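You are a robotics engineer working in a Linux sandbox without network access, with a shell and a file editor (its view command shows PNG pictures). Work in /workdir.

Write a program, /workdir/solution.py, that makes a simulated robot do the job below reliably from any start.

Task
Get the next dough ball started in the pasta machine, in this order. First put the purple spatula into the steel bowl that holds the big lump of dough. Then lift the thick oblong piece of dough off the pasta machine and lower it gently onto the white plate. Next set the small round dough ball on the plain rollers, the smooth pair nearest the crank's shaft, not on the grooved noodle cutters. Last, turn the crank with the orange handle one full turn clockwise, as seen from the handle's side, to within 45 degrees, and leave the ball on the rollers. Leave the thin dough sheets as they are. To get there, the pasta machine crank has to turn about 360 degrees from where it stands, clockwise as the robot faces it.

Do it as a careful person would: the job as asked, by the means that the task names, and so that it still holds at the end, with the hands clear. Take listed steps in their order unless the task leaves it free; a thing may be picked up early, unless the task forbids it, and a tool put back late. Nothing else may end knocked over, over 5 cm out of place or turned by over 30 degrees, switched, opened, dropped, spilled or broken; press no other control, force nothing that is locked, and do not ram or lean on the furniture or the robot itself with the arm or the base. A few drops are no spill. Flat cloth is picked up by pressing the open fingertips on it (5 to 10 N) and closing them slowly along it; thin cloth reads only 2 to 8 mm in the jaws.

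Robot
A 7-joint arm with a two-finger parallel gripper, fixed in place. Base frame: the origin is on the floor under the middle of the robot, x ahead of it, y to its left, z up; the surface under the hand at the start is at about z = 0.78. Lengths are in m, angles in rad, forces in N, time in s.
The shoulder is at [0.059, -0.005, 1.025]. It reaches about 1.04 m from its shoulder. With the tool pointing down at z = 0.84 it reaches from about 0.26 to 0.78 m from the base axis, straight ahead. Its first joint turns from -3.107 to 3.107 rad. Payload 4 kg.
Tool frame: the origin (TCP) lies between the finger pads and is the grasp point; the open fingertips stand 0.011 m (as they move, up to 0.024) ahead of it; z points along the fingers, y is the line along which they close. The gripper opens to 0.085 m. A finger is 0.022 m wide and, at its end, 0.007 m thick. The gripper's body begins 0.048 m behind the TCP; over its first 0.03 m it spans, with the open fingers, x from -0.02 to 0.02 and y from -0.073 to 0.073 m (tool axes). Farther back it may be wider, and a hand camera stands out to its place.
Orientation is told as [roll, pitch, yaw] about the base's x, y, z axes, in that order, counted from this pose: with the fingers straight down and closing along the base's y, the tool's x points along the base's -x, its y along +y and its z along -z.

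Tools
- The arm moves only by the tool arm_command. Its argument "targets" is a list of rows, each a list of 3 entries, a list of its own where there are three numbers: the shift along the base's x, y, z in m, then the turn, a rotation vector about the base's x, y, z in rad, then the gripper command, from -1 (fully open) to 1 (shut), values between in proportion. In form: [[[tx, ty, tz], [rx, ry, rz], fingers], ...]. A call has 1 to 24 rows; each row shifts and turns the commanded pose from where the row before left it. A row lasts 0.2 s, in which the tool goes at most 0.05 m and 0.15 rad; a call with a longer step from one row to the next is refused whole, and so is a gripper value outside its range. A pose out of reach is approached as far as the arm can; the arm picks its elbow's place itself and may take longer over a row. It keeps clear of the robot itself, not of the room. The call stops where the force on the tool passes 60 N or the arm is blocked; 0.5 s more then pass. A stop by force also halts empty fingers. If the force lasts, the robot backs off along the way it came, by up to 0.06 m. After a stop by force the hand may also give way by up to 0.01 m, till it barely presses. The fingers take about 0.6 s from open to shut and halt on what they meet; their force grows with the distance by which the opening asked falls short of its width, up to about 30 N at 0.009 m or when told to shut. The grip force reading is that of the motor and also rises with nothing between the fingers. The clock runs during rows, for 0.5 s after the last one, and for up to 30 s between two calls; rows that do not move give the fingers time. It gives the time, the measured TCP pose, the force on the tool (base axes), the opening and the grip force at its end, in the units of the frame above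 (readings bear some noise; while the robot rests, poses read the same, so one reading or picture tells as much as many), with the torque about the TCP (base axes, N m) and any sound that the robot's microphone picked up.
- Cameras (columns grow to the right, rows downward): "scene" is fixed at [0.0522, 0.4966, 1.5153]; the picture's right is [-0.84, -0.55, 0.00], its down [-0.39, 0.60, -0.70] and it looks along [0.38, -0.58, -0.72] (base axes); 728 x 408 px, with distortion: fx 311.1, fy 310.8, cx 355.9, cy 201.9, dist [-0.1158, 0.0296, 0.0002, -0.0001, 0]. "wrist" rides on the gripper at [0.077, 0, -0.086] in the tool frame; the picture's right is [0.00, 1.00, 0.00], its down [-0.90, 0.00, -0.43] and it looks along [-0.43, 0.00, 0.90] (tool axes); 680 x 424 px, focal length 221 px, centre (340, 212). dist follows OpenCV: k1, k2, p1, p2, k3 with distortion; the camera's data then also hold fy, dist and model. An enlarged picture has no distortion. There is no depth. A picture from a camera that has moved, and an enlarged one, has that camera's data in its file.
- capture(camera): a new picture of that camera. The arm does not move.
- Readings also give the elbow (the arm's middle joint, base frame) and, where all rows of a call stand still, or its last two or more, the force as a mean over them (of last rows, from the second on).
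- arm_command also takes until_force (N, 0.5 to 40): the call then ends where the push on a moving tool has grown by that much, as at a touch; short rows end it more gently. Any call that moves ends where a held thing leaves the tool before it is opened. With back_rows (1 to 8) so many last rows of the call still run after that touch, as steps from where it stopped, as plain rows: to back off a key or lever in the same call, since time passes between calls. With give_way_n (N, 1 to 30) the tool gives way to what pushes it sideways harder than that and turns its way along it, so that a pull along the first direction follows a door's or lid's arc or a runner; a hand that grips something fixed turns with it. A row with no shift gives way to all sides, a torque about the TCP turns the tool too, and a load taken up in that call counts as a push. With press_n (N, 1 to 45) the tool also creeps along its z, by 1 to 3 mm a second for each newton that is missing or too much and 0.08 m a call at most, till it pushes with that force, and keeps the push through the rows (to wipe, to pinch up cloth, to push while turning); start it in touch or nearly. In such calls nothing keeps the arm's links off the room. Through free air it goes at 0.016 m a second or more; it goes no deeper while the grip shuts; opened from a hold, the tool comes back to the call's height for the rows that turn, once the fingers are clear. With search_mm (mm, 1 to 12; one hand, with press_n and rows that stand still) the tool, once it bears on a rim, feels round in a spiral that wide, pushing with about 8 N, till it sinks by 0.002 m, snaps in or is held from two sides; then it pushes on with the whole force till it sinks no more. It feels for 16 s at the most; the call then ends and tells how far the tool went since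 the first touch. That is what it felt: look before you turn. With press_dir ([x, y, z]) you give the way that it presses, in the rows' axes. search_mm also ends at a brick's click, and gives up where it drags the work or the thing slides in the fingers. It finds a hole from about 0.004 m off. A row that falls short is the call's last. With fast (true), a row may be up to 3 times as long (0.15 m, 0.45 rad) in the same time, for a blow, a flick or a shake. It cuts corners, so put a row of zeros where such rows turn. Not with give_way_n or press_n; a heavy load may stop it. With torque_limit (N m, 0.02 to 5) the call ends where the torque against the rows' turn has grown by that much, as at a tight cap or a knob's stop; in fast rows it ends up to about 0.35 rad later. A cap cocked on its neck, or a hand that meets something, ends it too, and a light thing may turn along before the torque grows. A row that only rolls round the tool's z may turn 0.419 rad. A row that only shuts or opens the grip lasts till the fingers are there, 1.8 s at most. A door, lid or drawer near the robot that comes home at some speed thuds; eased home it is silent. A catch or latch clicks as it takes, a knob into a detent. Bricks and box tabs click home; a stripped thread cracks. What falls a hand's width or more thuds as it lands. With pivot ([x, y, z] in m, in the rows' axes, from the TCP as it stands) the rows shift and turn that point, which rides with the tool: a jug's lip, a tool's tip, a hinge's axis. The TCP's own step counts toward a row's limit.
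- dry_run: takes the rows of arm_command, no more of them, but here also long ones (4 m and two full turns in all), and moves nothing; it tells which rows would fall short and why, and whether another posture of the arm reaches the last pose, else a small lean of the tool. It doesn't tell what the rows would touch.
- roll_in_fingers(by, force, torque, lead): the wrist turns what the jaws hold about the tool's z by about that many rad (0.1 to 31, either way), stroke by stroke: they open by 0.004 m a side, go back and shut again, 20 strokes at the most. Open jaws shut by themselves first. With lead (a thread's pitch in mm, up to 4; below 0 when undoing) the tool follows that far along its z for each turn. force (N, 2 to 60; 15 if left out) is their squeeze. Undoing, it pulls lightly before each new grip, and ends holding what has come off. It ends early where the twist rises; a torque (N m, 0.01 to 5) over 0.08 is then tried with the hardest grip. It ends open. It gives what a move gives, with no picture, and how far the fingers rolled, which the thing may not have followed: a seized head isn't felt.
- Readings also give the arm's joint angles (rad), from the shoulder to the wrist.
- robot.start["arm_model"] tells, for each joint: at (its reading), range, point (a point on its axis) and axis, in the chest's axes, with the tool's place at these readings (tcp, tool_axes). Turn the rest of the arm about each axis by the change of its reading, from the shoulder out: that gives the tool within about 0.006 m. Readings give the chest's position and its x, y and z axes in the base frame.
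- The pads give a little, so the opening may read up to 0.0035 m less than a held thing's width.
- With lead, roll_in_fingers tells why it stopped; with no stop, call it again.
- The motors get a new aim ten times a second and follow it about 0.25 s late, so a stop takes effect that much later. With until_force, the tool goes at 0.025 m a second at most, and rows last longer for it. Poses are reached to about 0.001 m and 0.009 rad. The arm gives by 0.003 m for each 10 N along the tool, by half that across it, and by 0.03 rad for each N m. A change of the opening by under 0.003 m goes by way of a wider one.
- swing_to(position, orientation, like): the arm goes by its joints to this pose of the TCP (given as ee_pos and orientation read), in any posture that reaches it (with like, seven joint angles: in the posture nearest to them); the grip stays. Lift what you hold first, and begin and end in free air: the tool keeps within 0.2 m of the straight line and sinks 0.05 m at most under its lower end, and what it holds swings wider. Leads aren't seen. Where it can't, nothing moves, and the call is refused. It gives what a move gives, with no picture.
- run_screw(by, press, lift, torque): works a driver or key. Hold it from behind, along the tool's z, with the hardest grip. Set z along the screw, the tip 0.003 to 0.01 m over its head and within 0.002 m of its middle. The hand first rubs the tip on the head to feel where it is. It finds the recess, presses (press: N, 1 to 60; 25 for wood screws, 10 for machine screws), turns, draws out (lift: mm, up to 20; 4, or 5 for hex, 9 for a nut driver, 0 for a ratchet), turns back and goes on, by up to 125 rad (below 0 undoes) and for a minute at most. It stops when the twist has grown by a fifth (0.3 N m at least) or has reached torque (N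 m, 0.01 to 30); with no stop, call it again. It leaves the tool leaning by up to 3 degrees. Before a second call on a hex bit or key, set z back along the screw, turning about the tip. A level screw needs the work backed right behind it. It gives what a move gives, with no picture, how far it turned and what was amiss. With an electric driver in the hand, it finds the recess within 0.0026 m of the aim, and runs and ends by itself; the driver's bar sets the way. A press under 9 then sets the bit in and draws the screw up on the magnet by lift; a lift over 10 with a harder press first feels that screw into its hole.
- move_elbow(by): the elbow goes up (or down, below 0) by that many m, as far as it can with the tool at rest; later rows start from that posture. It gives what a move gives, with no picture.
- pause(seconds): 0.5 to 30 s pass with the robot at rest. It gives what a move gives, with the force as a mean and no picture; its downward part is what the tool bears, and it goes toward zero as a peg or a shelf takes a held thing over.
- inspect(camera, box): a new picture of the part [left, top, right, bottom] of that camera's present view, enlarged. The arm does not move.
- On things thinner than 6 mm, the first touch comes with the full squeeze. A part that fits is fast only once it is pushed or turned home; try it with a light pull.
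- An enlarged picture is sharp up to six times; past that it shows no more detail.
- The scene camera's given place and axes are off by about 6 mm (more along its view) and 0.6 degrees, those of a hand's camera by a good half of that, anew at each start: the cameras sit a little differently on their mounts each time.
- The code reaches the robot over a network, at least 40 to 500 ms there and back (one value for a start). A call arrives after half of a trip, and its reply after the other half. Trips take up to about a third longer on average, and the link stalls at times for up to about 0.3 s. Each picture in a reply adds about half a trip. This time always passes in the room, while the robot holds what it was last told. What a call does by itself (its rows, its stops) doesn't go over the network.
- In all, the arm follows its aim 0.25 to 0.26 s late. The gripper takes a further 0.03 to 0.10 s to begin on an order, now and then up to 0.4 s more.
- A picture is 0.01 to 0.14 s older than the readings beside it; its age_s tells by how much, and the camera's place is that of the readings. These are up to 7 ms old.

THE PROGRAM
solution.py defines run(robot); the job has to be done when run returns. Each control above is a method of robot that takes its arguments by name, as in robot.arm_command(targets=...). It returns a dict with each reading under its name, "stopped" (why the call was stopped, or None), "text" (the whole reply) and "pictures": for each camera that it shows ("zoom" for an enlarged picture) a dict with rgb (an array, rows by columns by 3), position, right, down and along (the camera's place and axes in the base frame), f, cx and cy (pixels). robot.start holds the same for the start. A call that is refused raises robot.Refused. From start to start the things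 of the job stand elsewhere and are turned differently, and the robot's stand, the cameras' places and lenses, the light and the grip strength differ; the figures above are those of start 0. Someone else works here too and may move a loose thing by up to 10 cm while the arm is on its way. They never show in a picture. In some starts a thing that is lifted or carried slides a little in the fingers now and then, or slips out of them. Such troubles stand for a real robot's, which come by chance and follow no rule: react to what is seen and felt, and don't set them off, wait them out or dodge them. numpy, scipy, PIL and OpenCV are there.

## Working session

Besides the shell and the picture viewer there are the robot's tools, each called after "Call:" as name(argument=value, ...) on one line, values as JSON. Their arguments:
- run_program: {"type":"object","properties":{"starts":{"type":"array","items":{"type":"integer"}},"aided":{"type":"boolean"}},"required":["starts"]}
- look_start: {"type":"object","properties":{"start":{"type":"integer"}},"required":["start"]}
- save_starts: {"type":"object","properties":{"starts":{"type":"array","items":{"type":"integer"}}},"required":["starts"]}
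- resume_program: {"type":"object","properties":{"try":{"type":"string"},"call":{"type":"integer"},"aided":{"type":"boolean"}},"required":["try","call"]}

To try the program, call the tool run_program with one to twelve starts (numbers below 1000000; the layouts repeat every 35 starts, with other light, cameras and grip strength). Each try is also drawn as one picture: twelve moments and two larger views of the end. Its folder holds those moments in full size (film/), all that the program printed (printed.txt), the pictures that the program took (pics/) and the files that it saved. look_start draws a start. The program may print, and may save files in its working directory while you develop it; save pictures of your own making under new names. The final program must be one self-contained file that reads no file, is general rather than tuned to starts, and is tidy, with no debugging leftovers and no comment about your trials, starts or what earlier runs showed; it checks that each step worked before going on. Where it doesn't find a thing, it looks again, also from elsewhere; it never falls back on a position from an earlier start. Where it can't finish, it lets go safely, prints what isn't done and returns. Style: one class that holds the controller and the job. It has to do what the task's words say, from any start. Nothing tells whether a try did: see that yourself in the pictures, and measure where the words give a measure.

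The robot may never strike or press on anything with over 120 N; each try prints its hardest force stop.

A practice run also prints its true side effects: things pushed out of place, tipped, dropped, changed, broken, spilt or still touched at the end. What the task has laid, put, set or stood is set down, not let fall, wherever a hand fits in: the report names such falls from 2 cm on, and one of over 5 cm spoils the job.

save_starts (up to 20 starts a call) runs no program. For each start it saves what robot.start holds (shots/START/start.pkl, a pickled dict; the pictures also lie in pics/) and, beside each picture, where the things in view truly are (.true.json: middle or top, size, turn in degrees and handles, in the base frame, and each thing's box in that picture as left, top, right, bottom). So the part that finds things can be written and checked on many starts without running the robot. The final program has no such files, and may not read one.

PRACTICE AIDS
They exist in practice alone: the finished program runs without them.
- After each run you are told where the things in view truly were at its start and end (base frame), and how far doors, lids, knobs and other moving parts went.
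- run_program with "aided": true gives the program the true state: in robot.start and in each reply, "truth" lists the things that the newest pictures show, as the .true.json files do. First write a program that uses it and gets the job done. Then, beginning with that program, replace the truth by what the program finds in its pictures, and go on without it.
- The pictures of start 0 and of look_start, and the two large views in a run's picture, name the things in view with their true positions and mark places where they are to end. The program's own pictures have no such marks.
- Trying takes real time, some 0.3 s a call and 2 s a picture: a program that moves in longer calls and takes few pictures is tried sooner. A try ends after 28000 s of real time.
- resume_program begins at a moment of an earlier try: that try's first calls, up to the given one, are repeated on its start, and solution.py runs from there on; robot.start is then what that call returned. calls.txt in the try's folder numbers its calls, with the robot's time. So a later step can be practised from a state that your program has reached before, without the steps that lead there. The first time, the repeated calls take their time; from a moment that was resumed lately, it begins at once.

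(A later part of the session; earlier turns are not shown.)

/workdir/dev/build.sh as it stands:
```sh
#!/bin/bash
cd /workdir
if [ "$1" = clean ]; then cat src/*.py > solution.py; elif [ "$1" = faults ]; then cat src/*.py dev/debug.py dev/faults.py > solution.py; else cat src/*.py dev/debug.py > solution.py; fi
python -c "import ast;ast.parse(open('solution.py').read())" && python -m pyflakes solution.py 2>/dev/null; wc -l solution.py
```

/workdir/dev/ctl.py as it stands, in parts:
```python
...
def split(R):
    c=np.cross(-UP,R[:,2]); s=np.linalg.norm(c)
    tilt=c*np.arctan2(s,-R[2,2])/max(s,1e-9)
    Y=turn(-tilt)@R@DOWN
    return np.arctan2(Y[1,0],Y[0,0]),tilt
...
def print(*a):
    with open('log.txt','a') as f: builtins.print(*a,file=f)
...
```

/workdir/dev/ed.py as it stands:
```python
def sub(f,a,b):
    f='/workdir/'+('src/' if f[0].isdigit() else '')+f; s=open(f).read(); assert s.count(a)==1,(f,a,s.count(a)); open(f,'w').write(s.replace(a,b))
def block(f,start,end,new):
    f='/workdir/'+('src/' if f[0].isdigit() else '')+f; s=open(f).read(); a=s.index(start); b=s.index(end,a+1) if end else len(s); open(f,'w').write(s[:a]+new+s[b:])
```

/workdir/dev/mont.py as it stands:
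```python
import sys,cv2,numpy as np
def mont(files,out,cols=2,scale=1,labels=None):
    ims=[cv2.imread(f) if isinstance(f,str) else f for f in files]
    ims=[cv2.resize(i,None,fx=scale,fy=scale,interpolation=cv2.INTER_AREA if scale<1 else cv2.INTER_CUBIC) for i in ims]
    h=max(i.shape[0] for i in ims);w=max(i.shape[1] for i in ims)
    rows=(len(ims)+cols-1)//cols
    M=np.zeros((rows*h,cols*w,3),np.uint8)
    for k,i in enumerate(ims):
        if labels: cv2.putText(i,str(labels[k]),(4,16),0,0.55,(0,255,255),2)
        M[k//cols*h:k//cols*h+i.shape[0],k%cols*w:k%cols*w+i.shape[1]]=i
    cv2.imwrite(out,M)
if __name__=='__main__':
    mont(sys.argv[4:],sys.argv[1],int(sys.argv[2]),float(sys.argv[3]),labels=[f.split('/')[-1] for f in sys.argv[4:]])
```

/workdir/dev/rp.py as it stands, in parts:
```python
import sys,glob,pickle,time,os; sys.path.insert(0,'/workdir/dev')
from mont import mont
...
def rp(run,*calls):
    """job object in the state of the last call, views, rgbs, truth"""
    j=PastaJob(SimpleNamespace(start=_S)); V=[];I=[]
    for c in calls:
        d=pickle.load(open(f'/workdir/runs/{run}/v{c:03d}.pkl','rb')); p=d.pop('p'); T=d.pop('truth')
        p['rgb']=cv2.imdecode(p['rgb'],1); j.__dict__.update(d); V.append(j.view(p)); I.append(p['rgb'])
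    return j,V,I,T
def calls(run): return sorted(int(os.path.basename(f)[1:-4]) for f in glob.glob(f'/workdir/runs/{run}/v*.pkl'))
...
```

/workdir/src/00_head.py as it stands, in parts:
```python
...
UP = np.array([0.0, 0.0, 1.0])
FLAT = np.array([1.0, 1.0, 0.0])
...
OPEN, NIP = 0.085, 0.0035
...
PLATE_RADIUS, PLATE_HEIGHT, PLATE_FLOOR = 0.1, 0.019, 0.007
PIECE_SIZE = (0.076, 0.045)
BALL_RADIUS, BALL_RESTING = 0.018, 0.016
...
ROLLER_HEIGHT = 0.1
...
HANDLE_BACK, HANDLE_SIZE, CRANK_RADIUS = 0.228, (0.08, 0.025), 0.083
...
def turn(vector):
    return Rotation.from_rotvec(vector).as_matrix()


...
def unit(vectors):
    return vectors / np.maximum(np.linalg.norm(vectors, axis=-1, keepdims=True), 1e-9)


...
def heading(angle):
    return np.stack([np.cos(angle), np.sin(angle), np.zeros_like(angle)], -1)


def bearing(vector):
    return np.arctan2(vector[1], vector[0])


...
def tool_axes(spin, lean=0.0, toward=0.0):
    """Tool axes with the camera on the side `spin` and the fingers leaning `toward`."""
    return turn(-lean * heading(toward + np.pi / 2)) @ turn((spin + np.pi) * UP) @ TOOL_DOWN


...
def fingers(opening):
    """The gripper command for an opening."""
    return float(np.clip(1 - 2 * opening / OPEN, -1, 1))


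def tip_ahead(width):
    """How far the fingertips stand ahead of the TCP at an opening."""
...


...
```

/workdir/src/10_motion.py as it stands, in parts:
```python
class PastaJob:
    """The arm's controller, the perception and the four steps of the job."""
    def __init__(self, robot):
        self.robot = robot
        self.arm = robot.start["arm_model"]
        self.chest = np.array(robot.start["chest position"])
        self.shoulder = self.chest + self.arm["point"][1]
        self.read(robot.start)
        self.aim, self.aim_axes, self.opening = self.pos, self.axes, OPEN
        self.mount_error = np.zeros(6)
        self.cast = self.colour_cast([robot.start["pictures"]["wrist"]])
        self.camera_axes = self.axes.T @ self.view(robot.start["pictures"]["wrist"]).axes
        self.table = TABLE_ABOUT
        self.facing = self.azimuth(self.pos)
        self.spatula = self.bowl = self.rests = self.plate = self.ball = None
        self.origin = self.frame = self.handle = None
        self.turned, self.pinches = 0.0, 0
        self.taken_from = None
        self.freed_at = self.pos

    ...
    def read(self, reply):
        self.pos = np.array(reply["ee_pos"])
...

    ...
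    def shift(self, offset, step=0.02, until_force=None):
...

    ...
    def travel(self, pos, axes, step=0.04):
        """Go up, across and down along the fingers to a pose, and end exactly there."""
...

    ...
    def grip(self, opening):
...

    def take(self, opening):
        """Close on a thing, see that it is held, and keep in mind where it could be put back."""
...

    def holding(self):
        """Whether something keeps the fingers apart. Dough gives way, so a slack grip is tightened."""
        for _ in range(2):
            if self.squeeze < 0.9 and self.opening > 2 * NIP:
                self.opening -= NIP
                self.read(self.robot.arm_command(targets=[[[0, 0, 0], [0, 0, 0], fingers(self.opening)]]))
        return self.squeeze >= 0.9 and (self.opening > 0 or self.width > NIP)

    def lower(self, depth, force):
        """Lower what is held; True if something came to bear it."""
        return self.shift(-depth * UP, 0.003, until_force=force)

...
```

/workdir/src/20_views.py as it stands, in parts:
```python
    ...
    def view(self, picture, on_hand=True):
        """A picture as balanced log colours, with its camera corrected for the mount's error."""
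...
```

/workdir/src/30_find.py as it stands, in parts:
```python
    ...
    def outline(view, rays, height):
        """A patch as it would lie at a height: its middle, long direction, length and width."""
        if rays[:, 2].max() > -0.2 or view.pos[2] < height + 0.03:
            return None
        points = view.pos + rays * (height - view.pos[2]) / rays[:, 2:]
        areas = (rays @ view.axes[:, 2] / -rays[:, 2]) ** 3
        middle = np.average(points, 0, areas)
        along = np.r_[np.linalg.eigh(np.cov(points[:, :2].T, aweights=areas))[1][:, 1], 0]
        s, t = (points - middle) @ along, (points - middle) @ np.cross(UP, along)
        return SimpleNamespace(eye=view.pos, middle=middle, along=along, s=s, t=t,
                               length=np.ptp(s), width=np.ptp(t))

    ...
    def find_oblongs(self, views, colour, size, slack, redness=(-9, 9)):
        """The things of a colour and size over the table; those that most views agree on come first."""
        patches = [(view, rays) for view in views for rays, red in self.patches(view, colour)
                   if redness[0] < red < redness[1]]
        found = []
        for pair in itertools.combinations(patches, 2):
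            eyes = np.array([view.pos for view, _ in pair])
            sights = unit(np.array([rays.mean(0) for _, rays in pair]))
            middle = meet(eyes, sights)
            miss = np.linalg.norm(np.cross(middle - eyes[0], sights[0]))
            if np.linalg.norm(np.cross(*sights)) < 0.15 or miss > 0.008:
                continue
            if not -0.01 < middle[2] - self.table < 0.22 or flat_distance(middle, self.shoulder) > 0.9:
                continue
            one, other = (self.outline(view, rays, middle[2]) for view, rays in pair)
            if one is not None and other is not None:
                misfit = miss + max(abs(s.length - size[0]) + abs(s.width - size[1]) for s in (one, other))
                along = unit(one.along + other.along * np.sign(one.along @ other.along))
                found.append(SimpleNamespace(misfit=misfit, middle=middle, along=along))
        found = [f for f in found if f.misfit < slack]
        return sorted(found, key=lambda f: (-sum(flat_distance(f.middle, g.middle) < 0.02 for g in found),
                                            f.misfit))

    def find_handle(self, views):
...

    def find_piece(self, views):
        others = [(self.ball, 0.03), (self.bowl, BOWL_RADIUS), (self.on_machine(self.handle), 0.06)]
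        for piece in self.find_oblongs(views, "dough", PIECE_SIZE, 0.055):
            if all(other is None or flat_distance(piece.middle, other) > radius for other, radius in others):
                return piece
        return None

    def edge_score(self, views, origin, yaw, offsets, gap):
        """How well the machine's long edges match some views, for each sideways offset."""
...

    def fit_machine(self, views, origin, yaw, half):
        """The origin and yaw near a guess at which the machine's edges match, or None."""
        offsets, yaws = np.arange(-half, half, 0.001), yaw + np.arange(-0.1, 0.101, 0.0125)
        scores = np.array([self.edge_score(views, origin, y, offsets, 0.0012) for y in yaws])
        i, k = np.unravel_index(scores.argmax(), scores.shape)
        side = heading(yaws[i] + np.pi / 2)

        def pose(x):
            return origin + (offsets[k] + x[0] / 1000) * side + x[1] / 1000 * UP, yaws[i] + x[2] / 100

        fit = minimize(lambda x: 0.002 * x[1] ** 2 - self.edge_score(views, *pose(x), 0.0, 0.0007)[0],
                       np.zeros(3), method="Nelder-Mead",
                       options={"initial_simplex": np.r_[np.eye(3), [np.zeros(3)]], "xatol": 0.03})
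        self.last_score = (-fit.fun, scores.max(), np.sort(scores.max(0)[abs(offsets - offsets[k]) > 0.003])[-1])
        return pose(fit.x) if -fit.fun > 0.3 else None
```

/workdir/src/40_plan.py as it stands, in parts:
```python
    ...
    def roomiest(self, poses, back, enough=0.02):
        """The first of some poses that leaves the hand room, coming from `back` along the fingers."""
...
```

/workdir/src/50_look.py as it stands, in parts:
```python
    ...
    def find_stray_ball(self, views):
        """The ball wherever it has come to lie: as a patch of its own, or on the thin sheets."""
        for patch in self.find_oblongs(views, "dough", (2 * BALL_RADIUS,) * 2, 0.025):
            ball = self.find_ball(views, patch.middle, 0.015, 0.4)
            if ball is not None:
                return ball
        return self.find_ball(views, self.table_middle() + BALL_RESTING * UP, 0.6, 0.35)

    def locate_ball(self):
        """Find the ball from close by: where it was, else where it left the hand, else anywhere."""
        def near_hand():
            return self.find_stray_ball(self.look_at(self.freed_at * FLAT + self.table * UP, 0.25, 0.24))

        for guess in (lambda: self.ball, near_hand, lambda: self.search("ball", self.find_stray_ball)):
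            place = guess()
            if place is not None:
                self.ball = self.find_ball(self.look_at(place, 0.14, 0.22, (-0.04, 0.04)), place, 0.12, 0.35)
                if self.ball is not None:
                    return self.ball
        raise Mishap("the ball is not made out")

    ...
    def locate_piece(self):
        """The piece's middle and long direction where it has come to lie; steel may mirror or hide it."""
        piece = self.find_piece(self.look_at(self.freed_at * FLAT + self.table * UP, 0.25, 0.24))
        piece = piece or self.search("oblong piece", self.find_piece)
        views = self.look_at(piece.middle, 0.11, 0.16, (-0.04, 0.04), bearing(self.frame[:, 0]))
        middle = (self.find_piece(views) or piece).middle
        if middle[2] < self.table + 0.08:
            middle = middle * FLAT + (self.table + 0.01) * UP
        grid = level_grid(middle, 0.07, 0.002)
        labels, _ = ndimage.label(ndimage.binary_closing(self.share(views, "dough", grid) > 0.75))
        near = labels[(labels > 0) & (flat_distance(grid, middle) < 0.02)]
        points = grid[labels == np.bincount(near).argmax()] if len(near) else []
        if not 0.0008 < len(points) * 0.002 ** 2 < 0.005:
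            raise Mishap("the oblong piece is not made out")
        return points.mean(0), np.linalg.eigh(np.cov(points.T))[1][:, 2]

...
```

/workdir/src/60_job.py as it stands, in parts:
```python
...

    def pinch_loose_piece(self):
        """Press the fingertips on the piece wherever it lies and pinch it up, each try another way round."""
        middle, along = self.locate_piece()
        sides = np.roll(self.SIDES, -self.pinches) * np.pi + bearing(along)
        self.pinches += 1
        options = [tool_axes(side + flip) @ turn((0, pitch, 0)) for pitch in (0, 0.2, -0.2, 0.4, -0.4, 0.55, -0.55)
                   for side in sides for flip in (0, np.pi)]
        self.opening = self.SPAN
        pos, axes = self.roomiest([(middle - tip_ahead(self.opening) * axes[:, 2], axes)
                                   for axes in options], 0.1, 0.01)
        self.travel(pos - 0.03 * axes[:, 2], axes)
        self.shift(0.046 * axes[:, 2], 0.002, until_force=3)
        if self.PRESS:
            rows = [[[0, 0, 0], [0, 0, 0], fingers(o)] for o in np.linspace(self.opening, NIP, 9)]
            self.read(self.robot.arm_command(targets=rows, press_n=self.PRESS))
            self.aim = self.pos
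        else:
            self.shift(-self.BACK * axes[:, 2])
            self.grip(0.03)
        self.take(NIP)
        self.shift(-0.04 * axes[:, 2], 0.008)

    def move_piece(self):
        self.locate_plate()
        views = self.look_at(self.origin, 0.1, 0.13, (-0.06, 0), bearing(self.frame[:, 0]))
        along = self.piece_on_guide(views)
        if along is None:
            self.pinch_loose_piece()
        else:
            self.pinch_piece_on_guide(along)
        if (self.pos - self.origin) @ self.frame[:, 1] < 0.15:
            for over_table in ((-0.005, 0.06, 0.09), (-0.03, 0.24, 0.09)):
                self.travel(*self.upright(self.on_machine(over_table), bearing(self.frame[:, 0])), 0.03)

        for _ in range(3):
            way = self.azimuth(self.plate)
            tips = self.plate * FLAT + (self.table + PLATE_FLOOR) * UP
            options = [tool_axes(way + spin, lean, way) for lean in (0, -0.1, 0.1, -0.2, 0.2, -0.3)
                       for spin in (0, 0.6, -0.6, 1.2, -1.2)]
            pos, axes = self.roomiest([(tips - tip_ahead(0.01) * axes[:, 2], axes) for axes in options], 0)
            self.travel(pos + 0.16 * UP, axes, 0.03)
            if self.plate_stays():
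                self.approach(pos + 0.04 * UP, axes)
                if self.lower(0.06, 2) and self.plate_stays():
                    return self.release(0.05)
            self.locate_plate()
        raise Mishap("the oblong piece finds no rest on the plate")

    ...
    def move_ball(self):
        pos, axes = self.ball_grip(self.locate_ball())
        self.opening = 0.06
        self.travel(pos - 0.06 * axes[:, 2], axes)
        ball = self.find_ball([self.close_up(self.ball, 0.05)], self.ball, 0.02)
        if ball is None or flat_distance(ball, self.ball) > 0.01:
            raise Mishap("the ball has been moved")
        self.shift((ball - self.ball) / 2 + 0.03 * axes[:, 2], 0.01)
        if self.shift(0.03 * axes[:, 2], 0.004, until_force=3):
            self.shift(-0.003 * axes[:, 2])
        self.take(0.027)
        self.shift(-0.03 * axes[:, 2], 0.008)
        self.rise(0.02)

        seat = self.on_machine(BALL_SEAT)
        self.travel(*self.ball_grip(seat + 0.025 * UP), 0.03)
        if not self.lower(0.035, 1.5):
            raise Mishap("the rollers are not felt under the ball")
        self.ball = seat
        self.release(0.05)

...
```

View /tmp/m.png

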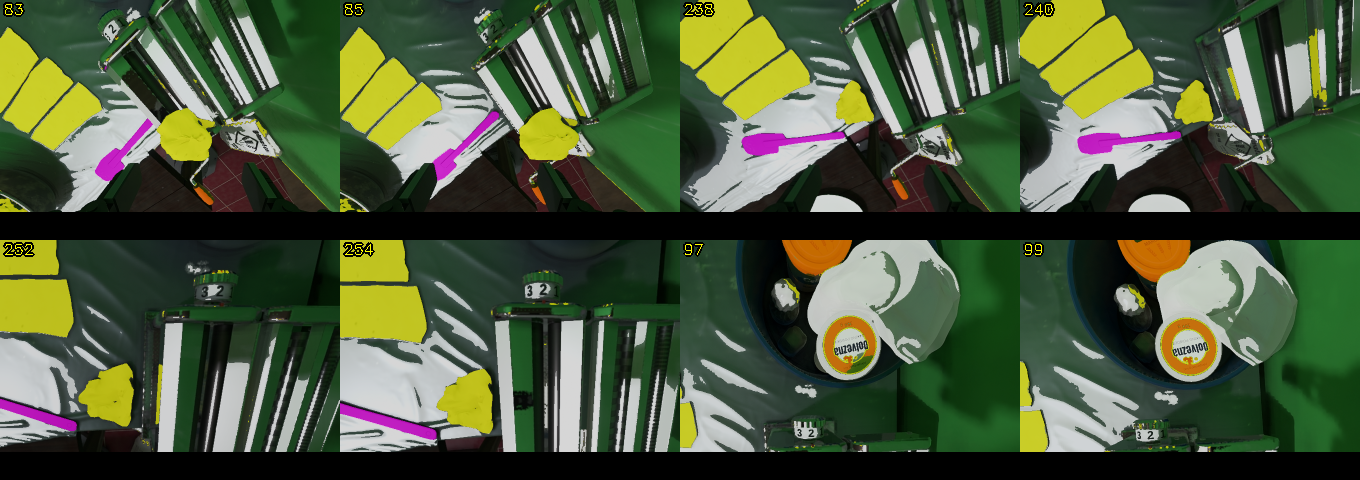

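```bash
cd /workdir; cat > /tmp/e4.py <<'E'
import sys; sys.path.insert(0,'/workdir/dev')
from ed import *
sub('30_find.py','''        return SimpleNamespace(eye=view.pos, middle=middle, along=along, s=s, t=t,
                               length=np.ptp(s), width=np.ptp(t))''','''        area = areas.sum() * (height - view.pos[2]) ** 2 / view.focal.prod()
        return SimpleNamespace(middle=middle, along=along, s=s, t=t, length=np.ptp(s), width=np.ptp(t),
                               solid=area > 0.4 * np.ptp(s) * np.ptp(t))''')
sub('30_find.py','if one is not None and other is not None:','if one and other and one.solid and other.solid:')
sub('30_find.py','PIECE_SIZE, 0.055)','PIECE_SIZE, 0.065)')
sub('00_head.py','PIECE_SIZE = (0.076, 0.045)','PIECE_SIZE = (0.085, 0.065)')
sub('50_look.py','< 0.005:','< 0.008:')
block('30_find.py','    def fit_machine',None,'''    def fit_machine(self, views, origin, yaw, half):
        """The origin and yaw near a guess at which the machine's edges match, or None."""
        offsets = np.arange(-half, half, 0.001)
        guesses = [(origin + up * UP, yaw + spin) for up in (-0.008, -0.004, 0, 0.004, 0.008)
                   for spin in np.arange(-6, 7) * 0.0125]
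        scores = np.array([self.edge_score(views, *guess, offsets, 0.0012) for guess in guesses])
        best, k = np.unravel_index(scores.argmax(), scores.shape)
        origin, yaw = guesses[best]

        def pose(x):
            return origin + (offsets[k] + x[0] / 1000) * heading(yaw + np.pi / 2) + x[1] / 1000 * UP, yaw + x[2] / 100

        fit = minimize(lambda x: 0.002 * x[1] ** 2 - self.edge_score(views, *pose(x), 0.0, 0.0007)[0],
                       np.zeros(3), method="Nelder-Mead",
                       options={"initial_simplex": np.r_[np.eye(3), [np.zeros(3)]], "xatol": 0.03})
        self.last_score = (-fit.fun, scores.max(), np.sort(scores.max(0)[abs(offsets - offsets[k]) > 0.005])[-1])
        return pose(fit.x) if -fit.fun > 0.4 else None

''')
E
python /tmp/e4.py; cat > /tmp/t.py <<'E'
import sys; sys.path.insert(0,'/workdir/dev')
from rp import *
import re
from multiprocessing import Pool
def one(run):
    L=open(f'/workdir/runs/{run}/log.txt').read().splitlines()
    hs=[int(l.split()[0]) for l in L if '= find_handle' in l][:2]; fs=[int(l.split()[0]) for l in L if '= fit_machine' in l][:2]
    cs=calls(run); two=lambda c:[k for k in cs if k<=c][-2:]
    j,V,I,T=rp(run,*[c for c in cs if c<=hs[0]]); h0=j.find_handle(V)
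    j,V,I,T=rp(run,*two(hs[1])); handle=j.find_handle(V)
    if handle is None: return f'{run} NO HANDLE'
    yaw = bearing(handle.along * np.sign(handle.along @ heading(j.facing))); y0=yaw
    guess = (handle.middle + HANDLE_BACK * heading(yaw)) * FLAT + (j.table + ROLLER_HEIGHT) * UP-0.04 * heading(yaw + np.pi / 2)
    o=f'{run:12s} h0 {h0 is not None} table {j.table:.4f}'; t0=time.process_time()
    for c,half in zip(fs,(0.12,0.02)):
        j,V,I,T=rp(run,*two(c)); f=j.fit_machine(V,guess,yaw,half); o+=f' {np.round(j.last_score,2)}'
        if f is None: return o+' NONE'
        guess,yaw=f
    cr=np.array(T['pasta machine crank']['pivot']); ax=np.array(T['pasta machine crank']['axis']); side=np.cross(UP,unit(ax))
    return o+f' db {1000*((guess-cr)@side+0.0145):.1f} dz {1000*(guess[2]-0.88):.1f} dyaw {np.degrees(yaw-bearing(ax)):.2f} hyaw {np.degrees(y0-yaw):.1f} t {time.process_time()-t0:.1f}'
runs=[os.path.basename(r) for p in('016','018','019','020') for r in sorted(glob.glob(f'/workdir/runs/{p}_*'))]
print(os.cpu_count())
with Pool(4) as p:
    for o in p.map(one,runs): print(o)
E
OMP_NUM_THREADS=1 python /tmp/t.py
```

```text
2
016_start12  h0 True table 0.7817 [0.55 0.61 0.48] [0.56 0.63 0.5 ] db -0.3 dz 0.7 dyaw 0.10 hyaw 0.1 t 5.0
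016_start13  h0 True table 0.7810 [0.58 0.62 0.49] [0.61 0.64 0.57] db -0.5 dz -0.9 dyaw 0.07 hyaw 1.4 t 5.3
016_start14  h0 True table 0.7831 [0.57 0.63 0.5 ] [0.59 0.64 0.53] db -0.5 dz 0.5 dyaw 0.03 hyaw 0.8 t 5.3
016_start16  h0 True table 0.7821 [0.54 0.62 0.48] [0.59 0.63 0.53] db -0.2 dz 0.0 dyaw 0.14 hyaw -0.0 t 5.1
016_start17  h0 True table 0.7819 [0.56 0.61 0.49] [0.6  0.65 0.53] db -0.6 dz -0.1 dyaw 0.02 hyaw 0.7 t 5.1
016_start2   h0 True table 0.7823 [0.56 0.63 0.48] [0.6  0.66 0.54] db -0.6 dz -0.7 dyaw 0.03 hyaw 0.5 t 4.9
016_start3   h0 True table 0.7811 [0.57 0.62 0.49] [0.59 0.65 0.51] db -0.4 dz -0.2 dyaw -0.11 hyaw 0.6 t 5.0
016_start7   h0 True table 0.7804 [0.56 0.6  0.49] [0.6  0.65 0.54] db -1.5 dz -1.2 dyaw 0.08 hyaw 0.4 t 4.9
018_start0   h0 True table 0.7808 [0.59 0.64 0.5 ] [0.6  0.64 0.51] db -0.2 dz 0.0 dyaw 0.05 hyaw 0.2 t 5.5
018_start1   h0 True table 0.7810 [0.52 0.59 0.47] [0.57 0.63 0.52] db -1.1 dz -1.1 dyaw 0.09 hyaw 0.2 t 5.1
018_start3   h0 True table 0.7805 [0.56 0.62 0.49] [0.6  0.64 0.56] db -0.3 dz -1.4 dyaw -0.01 hyaw 0.5 t 5.3
018_start4   h0 True table 0.7805 [0.53 0.61 0.48] [0.57 0.63 0.51] db -0.8 dz -0.7 dyaw 0.08 hyaw 0.1 t 5.8
018_start6   h0 True table 0.7827 [0.57 0.61 0.49] [0.62 0.66 0.54] db -0.5 dz 0.1 dyaw 0.08 hyaw 0.2 t 5.8
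018_start7   h0 True table 0.7787 [0.56 0.63 0.5 ] [0.6  0.63 0.52] db -1.5 dz -2.3 dyaw 0.11 hyaw 0.6 t 5.4
018_start8   h0 True table 0.7810 [0.55 0.61 0.47] [0.58 0.64 0.51] db -0.4 dz -0.4 dyaw 0.07 hyaw -0.0 t 5.8
019_start0   h0 True table 0.7805 [0.6  0.65 0.5 ] [0.61 0.65 0.52] db -0.3 dz -0.4 dyaw 0.06 hyaw 0.0 t 5.6
019_start3   h0 True table 0.7829 [0.57 0.62 0.49] [0.59 0.62 0.49] db -0.3 dz 0.3 dyaw -0.02 hyaw 0.5 t 4.4
019_start6   h0 True table 0.7820 [0.56 0.61 0.49] [0.59 0.64 0.52] db -0.3 dz 0.2 dyaw 0.10 hyaw 0.1 t 4.1
019_start7   h0 True table 0.7792 [0.54 0.62 0.5 ] [0.6  0.66 0.53] db -1.4 dz -1.3 dyaw 0.07 hyaw 0.5 t 4.4
020_start0   h0 True table 0.7811 [0.59 0.64 0.5 ] [0.61 0.65 0.52] db -0.5 dz 0.1 dyaw 0.01 hyaw 0.2 t 4.2
020_start11  h0 True table 0.7805 [0.54 0.6  0.47] [0.58 0.64 0.53] db -0.0 dz -0.5 dyaw 0.08 hyaw -0.4 t 4.3
020_start14  h0 True table 0.7869 [0.57 0.63 0.49] [0.58 0.6  0.52] db -0.9 dz 0.4 dyaw 0.05 hyaw 0.6 t 4.1
020_start3   h0 True table 0.7809 [0.56 0.62 0.48] [0.6  0.65 0.54] db -0.5 dz -1.2 dyaw 0.03 hyaw 0.5 t 4.4
020_start4   h0 True table 0.7816 [0.52 0.59 0.46] [0.57 0.64 0.51] db -0.9 dz -0.8 dyaw 0.05 hyaw 0.5 t 4.2
020_start7   h0 True table 0.7772 [0.56 0.63 0.48] [0.61 0.64 0.53] db -0.8 dz -2.8 dyaw 0.12 hyaw 0.4 t 4.1
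```

```bash
cd /workdir; cat > /tmp/e5.py <<'E'
import sys; sys.path.insert(0,'/workdir/dev')
from ed import *
block('60_job.py','    def pinch_loose_piece','    def move_piece','''    def pinch_loose_piece(self):
        """Press the fingertips on the piece wherever it lies and pinch it up, each try another way round."""
        middle, along = self.locate_piece()
        sides = bearing(along) + np.roll([0.5, 0, 0.25, 0.75], -self.pinches) * np.pi
        self.pinches += 1
        options = [tool_axes(side + flip) @ turn((0, pitch, 0))
                   for pitch in (0, 0.2, -0.2, 0.4, -0.4, 0.55, -0.55) for side in sides for flip in (0, np.pi)]
        self.opening = 0.046
        pos, axes = self.roomiest([(middle - tip_ahead(self.opening) * axes[:, 2], axes)
                                   for axes in options], 0.1, 0.01)
        self.travel(pos - 0.03 * axes[:, 2], axes)
        self.shift(0.046 * axes[:, 2], 0.002, until_force=3)
        self.work_fingers(np.linspace(self.opening, NIP, 9), press_n=6)
        self.aim = self.pos
        self.take(NIP)
        self.shift(-0.04 * axes[:, 2], 0.008)

''')
block('10_motion.py','    def holding(self','    def lower(self','''    def work_fingers(self, openings, **options):
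        self.opening = openings[-1]
        rows = [[[0, 0, 0], [0, 0, 0], fingers(opening)] for opening in openings]
        self.read(self.robot.arm_command(targets=rows, **options))

    def holding(self):
        """Whether something keeps the fingers apart. Dough gives way, so a slack grip is tightened."""
        for _ in range(2):
            if self.squeeze < 0.9 and self.opening > 2 * NIP:
                self.work_fingers([self.opening - NIP])
        return self.squeeze >= 0.9 and (self.opening > 0 or self.width > NIP)

''')
sub('50_look.py','place, 0.12, 0.35)','place, 0.12, 0.5)')
sub('50_look.py','0.6, 0.35)','0.6, 0.5)')
sub('60_job.py','''        self.take(0.027)
''','''        self.ball = None
        self.take(0.027)
''')
E
python /tmp/e5.py; cat > dev/faults.py <<'E'

FAULTS={0:[('move_ball',[0.02,0.85])],3:[('move_ball',[0.3])],4:[('move_ball',[0.45])],7:[('move_ball',[0.62])],11:[('move_ball',[0.75,0.55])],14:[('move_ball',[0.92,1.0])]}
TRIES=5
PastaJob.move_spatula=lambda self:None
PastaJob.spatula_in_bowl=lambda self:setattr(self,'freed_at',np.zeros(3)) or True
PastaJob.turn_crank=lambda self:None
PastaJob.crank_turned=lambda self:True
_s=PastaJob.survey
def survey(self):
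    for o in (0.0035,0.0005,0.02,0.001,0.02,0.0):
        self.grip(o); self.grip(o); print(o,self.width,self.squeeze,end='; ')
    self.grip(OPEN); _s(self)
PastaJob.survey=survey
E
dev/build.sh faults
```

```text
1298 solution.py
```

Call:
run_program(starts=[0,3,4,7,11,14], aided=true)

```text
start 0: the program ran to its end; ended at 257 s after 164 calls; force stops 0; side effects: none; picture: runs/021_start0/film.png
truly, at the start (base frame, m): purple spatula middle [0.599, -0.142, 0.784], turned 69.0 degrees; floury dough bowl middle [0.646, 0.18, 0.827], turned 153.0 degrees; flattened dough piece middle [0.532, -0.397, 0.901]; side plate middle [0.329, 0.061, 0.79], turned -25.0 degrees; dough ball middle [0.864, 0.057, 0.795]; pasta machine rollers top [0.566, -0.384, 0.893], turned -93.0 degrees; pasta machine crank middle [0.503, -0.345, 0.871], turned to -0.0 degrees (shut 0.0, open 360.0)
truly, at the end (base frame, m): purple spatula middle [0.599, -0.142, 0.784], turned 69.0 degrees; floury dough bowl middle [0.646, 0.18, 0.827], turned 153.0 degrees; flattened dough piece middle [0.328, 0.076, 0.794]; side plate middle [0.329, 0.061, 0.79], turned -25.0 degrees; dough ball middle [0.568, -0.381, 0.91]; pasta machine rollers top [0.566, -0.384, 0.893], turned -93.0 degrees; pasta machine crank middle [0.503, -0.345, 0.871], turned to -0.4 degrees (shut 0.0, open 360.0); plain roller middle [0.566, -0.398, 0.88], turned to -0.4 degrees (shut 0.0, open 360.0); dough sheet middle [0.676, -0.135, 0.782]; left wide noodle roller middle [0.563, -0.45, 0.887], turned to 0.0 degrees (shut 0.0, open 360.0); dough sheet middle [0.74, -0.136, 0.782]; right wide noodle roller middle [0.562, -0.467, 0.887], turned to 0.0 degrees (shut 0.0, open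 360.0); left fine noodle roller middle [0.561, -0.485, 0.887], turned to 0.0 degrees (shut 0.0, open 360.0); dough lump middle [0.657, 0.166, 0.827]; right fine noodle roller middle [0.56, -0.502, 0.887], turned to 0.0 degrees (shut 0.0, open 360.0); dough sheet middle [0.804, -0.126, 0.782]
truly, parts that move: pasta machine crank turns from 0 (shut) to 360 (open) degrees: -0 at the start, -0.4 to -0 on the way, -0.4 at the end; plain roller turns from 0 (shut) to 360 (open) degrees: -0 at the start, -0.4 to -0 on the way, -0.4 at the end; left wide noodle roller turns from 0 (shut) to 360 (open) degrees: 0 at the start, 0 to 0 on the way, 0 at the end; right wide noodle roller turns from 0 (shut) to 360 (open) degrees: 0 at the start, 0 to 0 on the way, 0 at the end; thickness dial turns from 0 (shut) to 270 (open) degrees: 45 at the start, 45 to 45 on the way, 45 at the end; left fine noodle roller turns from 0 (shut) to 360 (open) degrees: 0 at the start, 0 to 0 on the way, 0 at the end; right fine noodle roller turns from 0 (shut) to 360 (open) degrees: 0 at the start, 0 to 0 on the way, 0 at the end
0.0035 0.0033 0.1; 0.0005 0.0 24.2; 0.02 0.0203 0.0; 0.001 0.0 24.1; 0.02 0.0199 0.0; 0.0 0.0 24.5; Starting over: the fingers are empty.
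Starting over: the fingers are empty.
The job is done.

start 3: the program ran to its end; ended at 264 s after 182 calls; force stops 0; side effects: none; picture: runs/021_start3/film.png
truly, at the start (base frame, m): purple spatula middle [0.536, -0.233, 0.784], turned -83.0 degrees; floury dough bowl middle [0.629, 0.109, 0.827], turned 107.0 degrees; flattened dough piece middle [0.532, -0.447, 0.901]; side plate middle [0.289, 0.089, 0.79], turned -179.0 degrees; dough ball middle [0.864, 0.007, 0.795]; pasta machine rollers top [0.566, -0.434, 0.893], turned -93.0 degrees; pasta machine crank middle [0.503, -0.395, 0.871], turned to -0.0 degrees (shut 0.0, open 360.0); plain roller middle [0.566, -0.448, 0.88], turned to -0.0 degrees (shut 0.0, open 360.0); dough sheet middle [0.676, -0.185, 0.782]; left wide noodle roller middle [0.563, -0.5, 0.887], turned to 0.0 degrees (shut 0.0, open 360.0); thickness dial middle [0.668, -0.436, 0.88], turned to 45.0 degrees (shut 0.0, open 270.0); right wide noodle roller middle [0.562, -0.517, 0.887], turned to 0.0 degrees (shut 0.0, open 360.0); dough lump middle [0.627, 0.092, 0.827]; left fine noodle roller middle [0.561, -0.535, 0.887], turned to 0.0 degrees (shut 0.0, open 360.0)
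truly, at the end (base frame, m): purple spatula middle [0.536, -0.233, 0.784], turned -83.0 degrees; floury dough bowl middle [0.629, 0.109, 0.827], turned 107.0 degrees; flattened dough piece middle [0.292, 0.092, 0.793]; side plate middle [0.289, 0.089, 0.79], turned -179.0 degrees; dough ball middle [0.567, -0.44, 0.914]; pasta machine rollers top [0.566, -0.434, 0.893], turned -93.0 degrees; pasta machine crank middle [0.503, -0.395, 0.871], turned to -0.4 degrees (shut 0.0, open 360.0); dough lump middle [0.627, 0.092, 0.827]; dough sheet middle [0.676, -0.185, 0.782]; dough sheet middle [0.74, -0.186, 0.782]; plain roller middle [0.566, -0.448, 0.88], turned to -0.4 degrees (shut 0.0, open 360.0); dough sheet middle [0.804, -0.176, 0.782]; left wide noodle roller middle [0.563, -0.5, 0.887], turned to 0.0 degrees (shut 0.0, open 360.0)
truly, parts that move: pasta machine crank turns from 0 (shut) to 360 (open) degrees: -0 at the start, -0.4 to -0 on the way, -0.4 at the end; plain roller turns from 0 (shut) to 360 (open) degrees: -0 at the start, -0.4 to -0 on the way, -0.4 at the end; left wide noodle roller turns from 0 (shut) to 360 (open) degrees: 0 at the start, 0 to 0 on the way, 0 at the end; thickness dial turns from 0 (shut) to 270 (open) degrees: 45 at the start, 45 to 45 on the way, 45 at the end; right wide noodle roller turns from 0 (shut) to 360 (open) degrees: 0 at the start, 0 to 0 on the way, 0 at the end; left fine noodle roller turns from 0 (shut) to 360 (open) degrees: 0 at the start, 0 to 0 on the way, 0 at the end; right fine noodle roller turns from 0 (shut) to 360 (open) degrees: 0 at the start, 0 to 0 on the way, 0 at the end
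0.0035 0.0026 0.1; 0.0005 0.0 27.4; 0.02 0.0202 0.0; 0.001 0.0002 26.9; 0.02 0.0204 0.1; 0.0 0.0 27.2; Starting over: the fingers are empty.
Starting over: the ball has been moved.
Starting over: the ball has been moved.
Starting over: the ball has been moved.
The job is done.

start 4: the program ran to its end; ended at 210 s after 140 calls; force stops 0; side effects: none; picture: runs/021_start4/film.png
truly, at the start (base frame, m): purple spatula middle [0.603, -0.146, 0.784], turned -113.0 degrees; floury dough bowl middle [0.758, 0.166, 0.827], turned -176.0 degrees; flattened dough piece middle [0.582, -0.447, 0.901]; side plate middle [0.337, -0.077, 0.79], turned -6.0 degrees; dough ball middle [0.914, 0.007, 0.795]; pasta machine rollers top [0.616, -0.434, 0.893], turned -93.0 degrees; pasta machine crank middle [0.553, -0.395, 0.871], turned to -0.0 degrees (shut 0.0, open 360.0)
truly, at the end (base frame, m): purple spatula middle [0.603, -0.146, 0.784], turned -113.0 degrees; floury dough bowl middle [0.758, 0.166, 0.827], turned -176.0 degrees; flattened dough piece middle [0.34, -0.076, 0.794]; side plate middle [0.337, -0.077, 0.79], turned -6.0 degrees; dough ball middle [0.619, -0.436, 0.914]; pasta machine rollers top [0.616, -0.434, 0.893], turned -93.0 degrees; pasta machine crank middle [0.553, -0.395, 0.871], turned to -0.3 degrees (shut 0.0, open 360.0); dough lump middle [0.774, 0.16, 0.827]; dough sheet middle [0.726, -0.185, 0.782]; dough sheet middle [0.79, -0.186, 0.782]
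truly, parts that move: pasta machine crank turns from 0 (shut) to 360 (open) degrees: -0 at the start, -0.3 to -0 on the way, -0.3 at the end; plain roller turns from 0 (shut) to 360 (open) degrees: -0 at the start, -0.3 to -0 on the way, -0.3 at the end; thickness dial turns from 0 (shut) to 270 (open) degrees: 45 at the start, 45 to 45 on the way, 45 at the end; right wide noodle roller turns from 0 (shut) to 360 (open) degrees: 0 at the start, 0 to 0 on the way, 0 at the end; right fine noodle roller turns from 0 (shut) to 360 (open) degrees: 0 at the start, 0 to 0 on the way, 0 at the end; left wide noodle roller turns from 0 (shut) to 360 (open) degrees: 0 at the start, 0 to 0 on the way, 0 at the end; left fine noodle roller turns from 0 (shut) to 360 (open) degrees: 0 at the start, 0 to 0 on the way, 0 at the end
0.0035 0.0029 0.0; 0.0005 0.0 34.5; 0.02 0.0199 0.0; 0.001 0.0001 34.5; 0.02 0.0202 0.1; 0.0 0.0 35.0; Starting over: the fingers are empty.
The job is done.

start 7: the program ran to its end; ended at 184 s after 130 calls; force stops 0; side effects: none; picture: runs/021_start7/film.png
truly, at the start (base frame, m): purple spatula middle [0.532, -0.083, 0.784], turned 61.0 degrees; floury dough bowl middle [0.608, 0.208, 0.827], turned -90.0 degrees; flattened dough piece middle [0.532, -0.397, 0.901]; side plate middle [0.299, 0.035, 0.79], turned -69.0 degrees; dough ball middle [0.864, 0.057, 0.795]; pasta machine rollers top [0.566, -0.384, 0.893], turned -93.0 degrees; pasta machine crank middle [0.503, -0.345, 0.871], turned to -0.0 degrees (shut 0.0, open 360.0); plain roller middle [0.566, -0.398, 0.88], turned to -0.0 degrees (shut 0.0, open 360.0)
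truly, at the end (base frame, m): purple spatula middle [0.532, -0.083, 0.784], turned 61.0 degrees; floury dough bowl middle [0.608, 0.208, 0.827], turned -90.0 degrees; flattened dough piece middle [0.303, 0.04, 0.793]; side plate middle [0.299, 0.035, 0.79], turned -69.0 degrees; dough ball middle [0.567, -0.386, 0.913]; pasta machine rollers top [0.566, -0.384, 0.893], turned -93.0 degrees; pasta machine crank middle [0.503, -0.345, 0.871], turned to -0.3 degrees (shut 0.0, open 360.0); dough sheet middle [0.676, -0.134, 0.782]; plain roller middle [0.566, -0.398, 0.88], turned to -0.3 degrees (shut 0.0, open 360.0); dough sheet middle [0.74, -0.136, 0.782]; left wide noodle roller middle [0.563, -0.45, 0.887], turned to 0.0 degrees (shut 0.0, open 360.0); right wide noodle roller middle [0.562, -0.467, 0.887], turned to 0.0 degrees (shut 0.0, open 360.0); left fine noodle roller middle [0.561, -0.485, 0.887], turned to 0.0 degrees (shut 0.0, open 360.0); dough sheet middle [0.804, -0.126, 0.782]; dough lump middle [0.616, 0.224, 0.827]; right fine noodle roller middle [0.56, -0.502, 0.887], turned to 0.0 degrees (shut 0.0, open 360.0)
truly, parts that move: pasta machine crank turns from 0 (shut) to 360 (open) degrees: -0 at the start, -0.3 to -0 on the way, -0.3 at the end; plain roller turns from 0 (shut) to 360 (open) degrees: -0 at the start, -0.3 to -0 on the way, -0.3 at the end; thickness dial turns from 0 (shut) to 270 (open) degrees: 45 at the start, 45 to 45 on the way, 45 at the end; left wide noodle roller turns from 0 (shut) to 360 (open) degrees: 0 at the start, 0 to 0 on the way, 0 at the end; right wide noodle roller turns from 0 (shut) to 360 (open) degrees: 0 at the start, 0 to 0 on the way, 0 at the end; left fine noodle roller turns from 0 (shut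) to 360 (open) degrees: 0 at the start, 0 to 0 on the way, 0 at the end; right fine noodle roller turns from 0 (shut) to 360 (open) degrees: 0 at the start, 0 to 0 on the way, 0 at the end
0.0035 0.003 0.0; 0.0005 0.0 16.4; 0.02 0.0201 0.0; 0.001 0.0 16.1; 0.02 0.02 0.1; 0.0 0.0 15.9; Starting over: the fingers are empty.
The job is done.

start 11: the program ran to its end; ended at 270 s after 168 calls; force stops 0; side effects: none; picture: runs/021_start11/film.png
truly, at the start (base frame, m): purple spatula middle [0.522, -0.196, 0.784], turned -151.0 degrees; floury dough bowl middle [0.625, 0.08, 0.827], turned 84.0 degrees; flattened dough piece middle [0.532, -0.447, 0.901]; side plate middle [0.33, -0.06, 0.79], turned -90.0 degrees; dough ball middle [0.864, 0.007, 0.795]; pasta machine rollers top [0.566, -0.434, 0.893], turned -93.0 degrees; pasta machine crank middle [0.503, -0.395, 0.871], turned to -0.0 degrees (shut 0.0, open 360.0); dough lump middle [0.616, 0.065, 0.827]; dough sheet middle [0.676, -0.185, 0.782]
truly, at the end (base frame, m): purple spatula middle [0.522, -0.196, 0.784], turned -151.0 degrees; floury dough bowl middle [0.625, 0.08, 0.827], turned 84.0 degrees; flattened dough piece middle [0.336, -0.049, 0.793]; side plate middle [0.33, -0.06, 0.79], turned -90.0 degrees; dough ball middle [0.566, -0.431, 0.911]; pasta machine rollers top [0.566, -0.434, 0.893], turned -93.0 degrees; pasta machine crank middle [0.503, -0.395, 0.871], turned to -0.3 degrees (shut 0.0, open 360.0); dough lump middle [0.616, 0.065, 0.827]; dough sheet middle [0.676, -0.185, 0.782]; dough sheet middle [0.74, -0.185, 0.782]; plain roller middle [0.566, -0.448, 0.88], turned to -0.3 degrees (shut 0.0, open 360.0); thickness dial middle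 [0.668, -0.436, 0.88], turned to 45.0 degrees (shut 0.0, open 270.0); dough sheet middle [0.804, -0.176, 0.782]
truly, parts that move: pasta machine crank turns from 0 (shut) to 360 (open) degrees: -0 at the start, -0.3 to -0 on the way, -0.3 at the end; plain roller turns from 0 (shut) to 360 (open) degrees: -0 at the start, -0.3 to -0 on the way, -0.3 at the end; thickness dial turns from 0 (shut) to 270 (open) degrees: 45 at the start, 45 to 45 on the way, 45 at the end; right wide noodle roller turns from 0 (shut) to 360 (open) degrees: 0 at the start, 0 to 0 on the way, 0 at the end; left fine noodle roller turns from 0 (shut) to 360 (open) degrees: 0 at the start, 0 to 0 on the way, 0 at the end; right fine noodle roller turns from 0 (shut) to 360 (open) degrees: 0 at the start, 0 to 0 on the way, 0 at the end; left wide noodle roller turns from 0 (shut) to 360 (open) degrees: 0 at the start, 0 to 0 on the way, 0 at the end
0.0035 0.0024 0.0; 0.0005 0.0002 25.0; 0.02 0.0201 0.1; 0.001 0.0 24.9; 0.02 0.02 0.0; 0.0 0.0 25.0; Starting over: the fingers are empty.
Starting over: the fingers are empty.
The job is done.

start 14: the program ran to its end; ended at 224 s after 157 calls; force stops 0; side effects: none; picture: runs/021_start14/film.png
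truly, at the start (base frame, m): purple spatula middle [0.577, -0.206, 0.784], turned 83.0 degrees; floury dough bowl middle [0.622, 0.118, 0.827], turned -5.0 degrees; flattened dough piece middle [0.532, -0.447, 0.901]; side plate middle [0.325, 0.086, 0.79], turned 41.0 degrees; dough ball middle [0.864, 0.007, 0.795]; pasta machine rollers top [0.566, -0.434, 0.893], turned -93.0 degrees; pasta machine crank middle [0.503, -0.395, 0.871], turned to -0.0 degrees (shut 0.0, open 360.0); dough lump middle [0.607, 0.127, 0.827]
truly, at the end (base frame, m): purple spatula middle [0.577, -0.206, 0.784], turned 83.0 degrees; floury dough bowl middle [0.622, 0.118, 0.827], turned -5.0 degrees; flattened dough piece middle [0.322, 0.104, 0.792]; side plate middle [0.325, 0.086, 0.79], turned 41.0 degrees; dough ball middle [0.566, -0.438, 0.913]; pasta machine rollers top [0.566, -0.434, 0.893], turned -93.0 degrees; pasta machine crank middle [0.503, -0.395, 0.871], turned to -0.3 degrees (shut 0.0, open 360.0); plain roller middle [0.566, -0.448, 0.88], turned to -0.3 degrees (shut 0.0, open 360.0); dough sheet middle [0.676, -0.185, 0.782]; thickness dial middle [0.668, -0.436, 0.88], turned to 45.0 degrees (shut 0.0, open 270.0); left wide noodle roller middle [0.563, -0.5, 0.887], turned to 0.0 degrees (shut 0.0, open 360.0); dough sheet middle [0.74, -0.186, 0.782]; right wide noodle roller middle [0.562, -0.517, 0.887], turned to 0.0 degrees (shut 0.0, open 360.0); left fine noodle roller middle [0.561, -0.535, 0.887], turned to 0.0 degrees (shut 0.0, open 360.0); dough lump middle [0.607, 0.127, 0.827]; right fine noodle roller middle [0.56, -0.552, 0.887], turned to 0.0 degrees (shut 0.0, open 360.0)
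truly, parts that move: pasta machine crank turns from 0 (shut) to 360 (open) degrees: -0 at the start, -0.3 to -0 on the way, -0.3 at the end; plain roller turns from 0 (shut) to 360 (open) degrees: -0 at the start, -0.3 to -0 on the way, -0.3 at the end; thickness dial turns from 0 (shut) to 270 (open) degrees: 45 at the start, 45 to 45 on the way, 45 at the end; right wide noodle roller turns from 0 (shut) to 360 (open) degrees: 0 at the start, 0 to 0 on the way, 0 at the end; left wide noodle roller turns from 0 (shut) to 360 (open) degrees: 0 at the start, 0 to 0 on the way, 0 at the end; left fine noodle roller turns from 0 (shut) to 360 (open) degrees: 0 at the start, 0 to 0 on the way, 0 at the end; right fine noodle roller turns from 0 (shut) to 360 (open) degrees: 0 at the start, 0 to 0 on the way, 0 at the end
0.0035 0.0037 0.0; 0.0005 0.0002 32.7; 0.02 0.02 0.1; 0.001 0.0 33.3; 0.02 0.0199 0.0; 0.0 0.0 33.2; Starting over: the fingers are empty.
Starting over: the fingers are empty.
The job is done.
```

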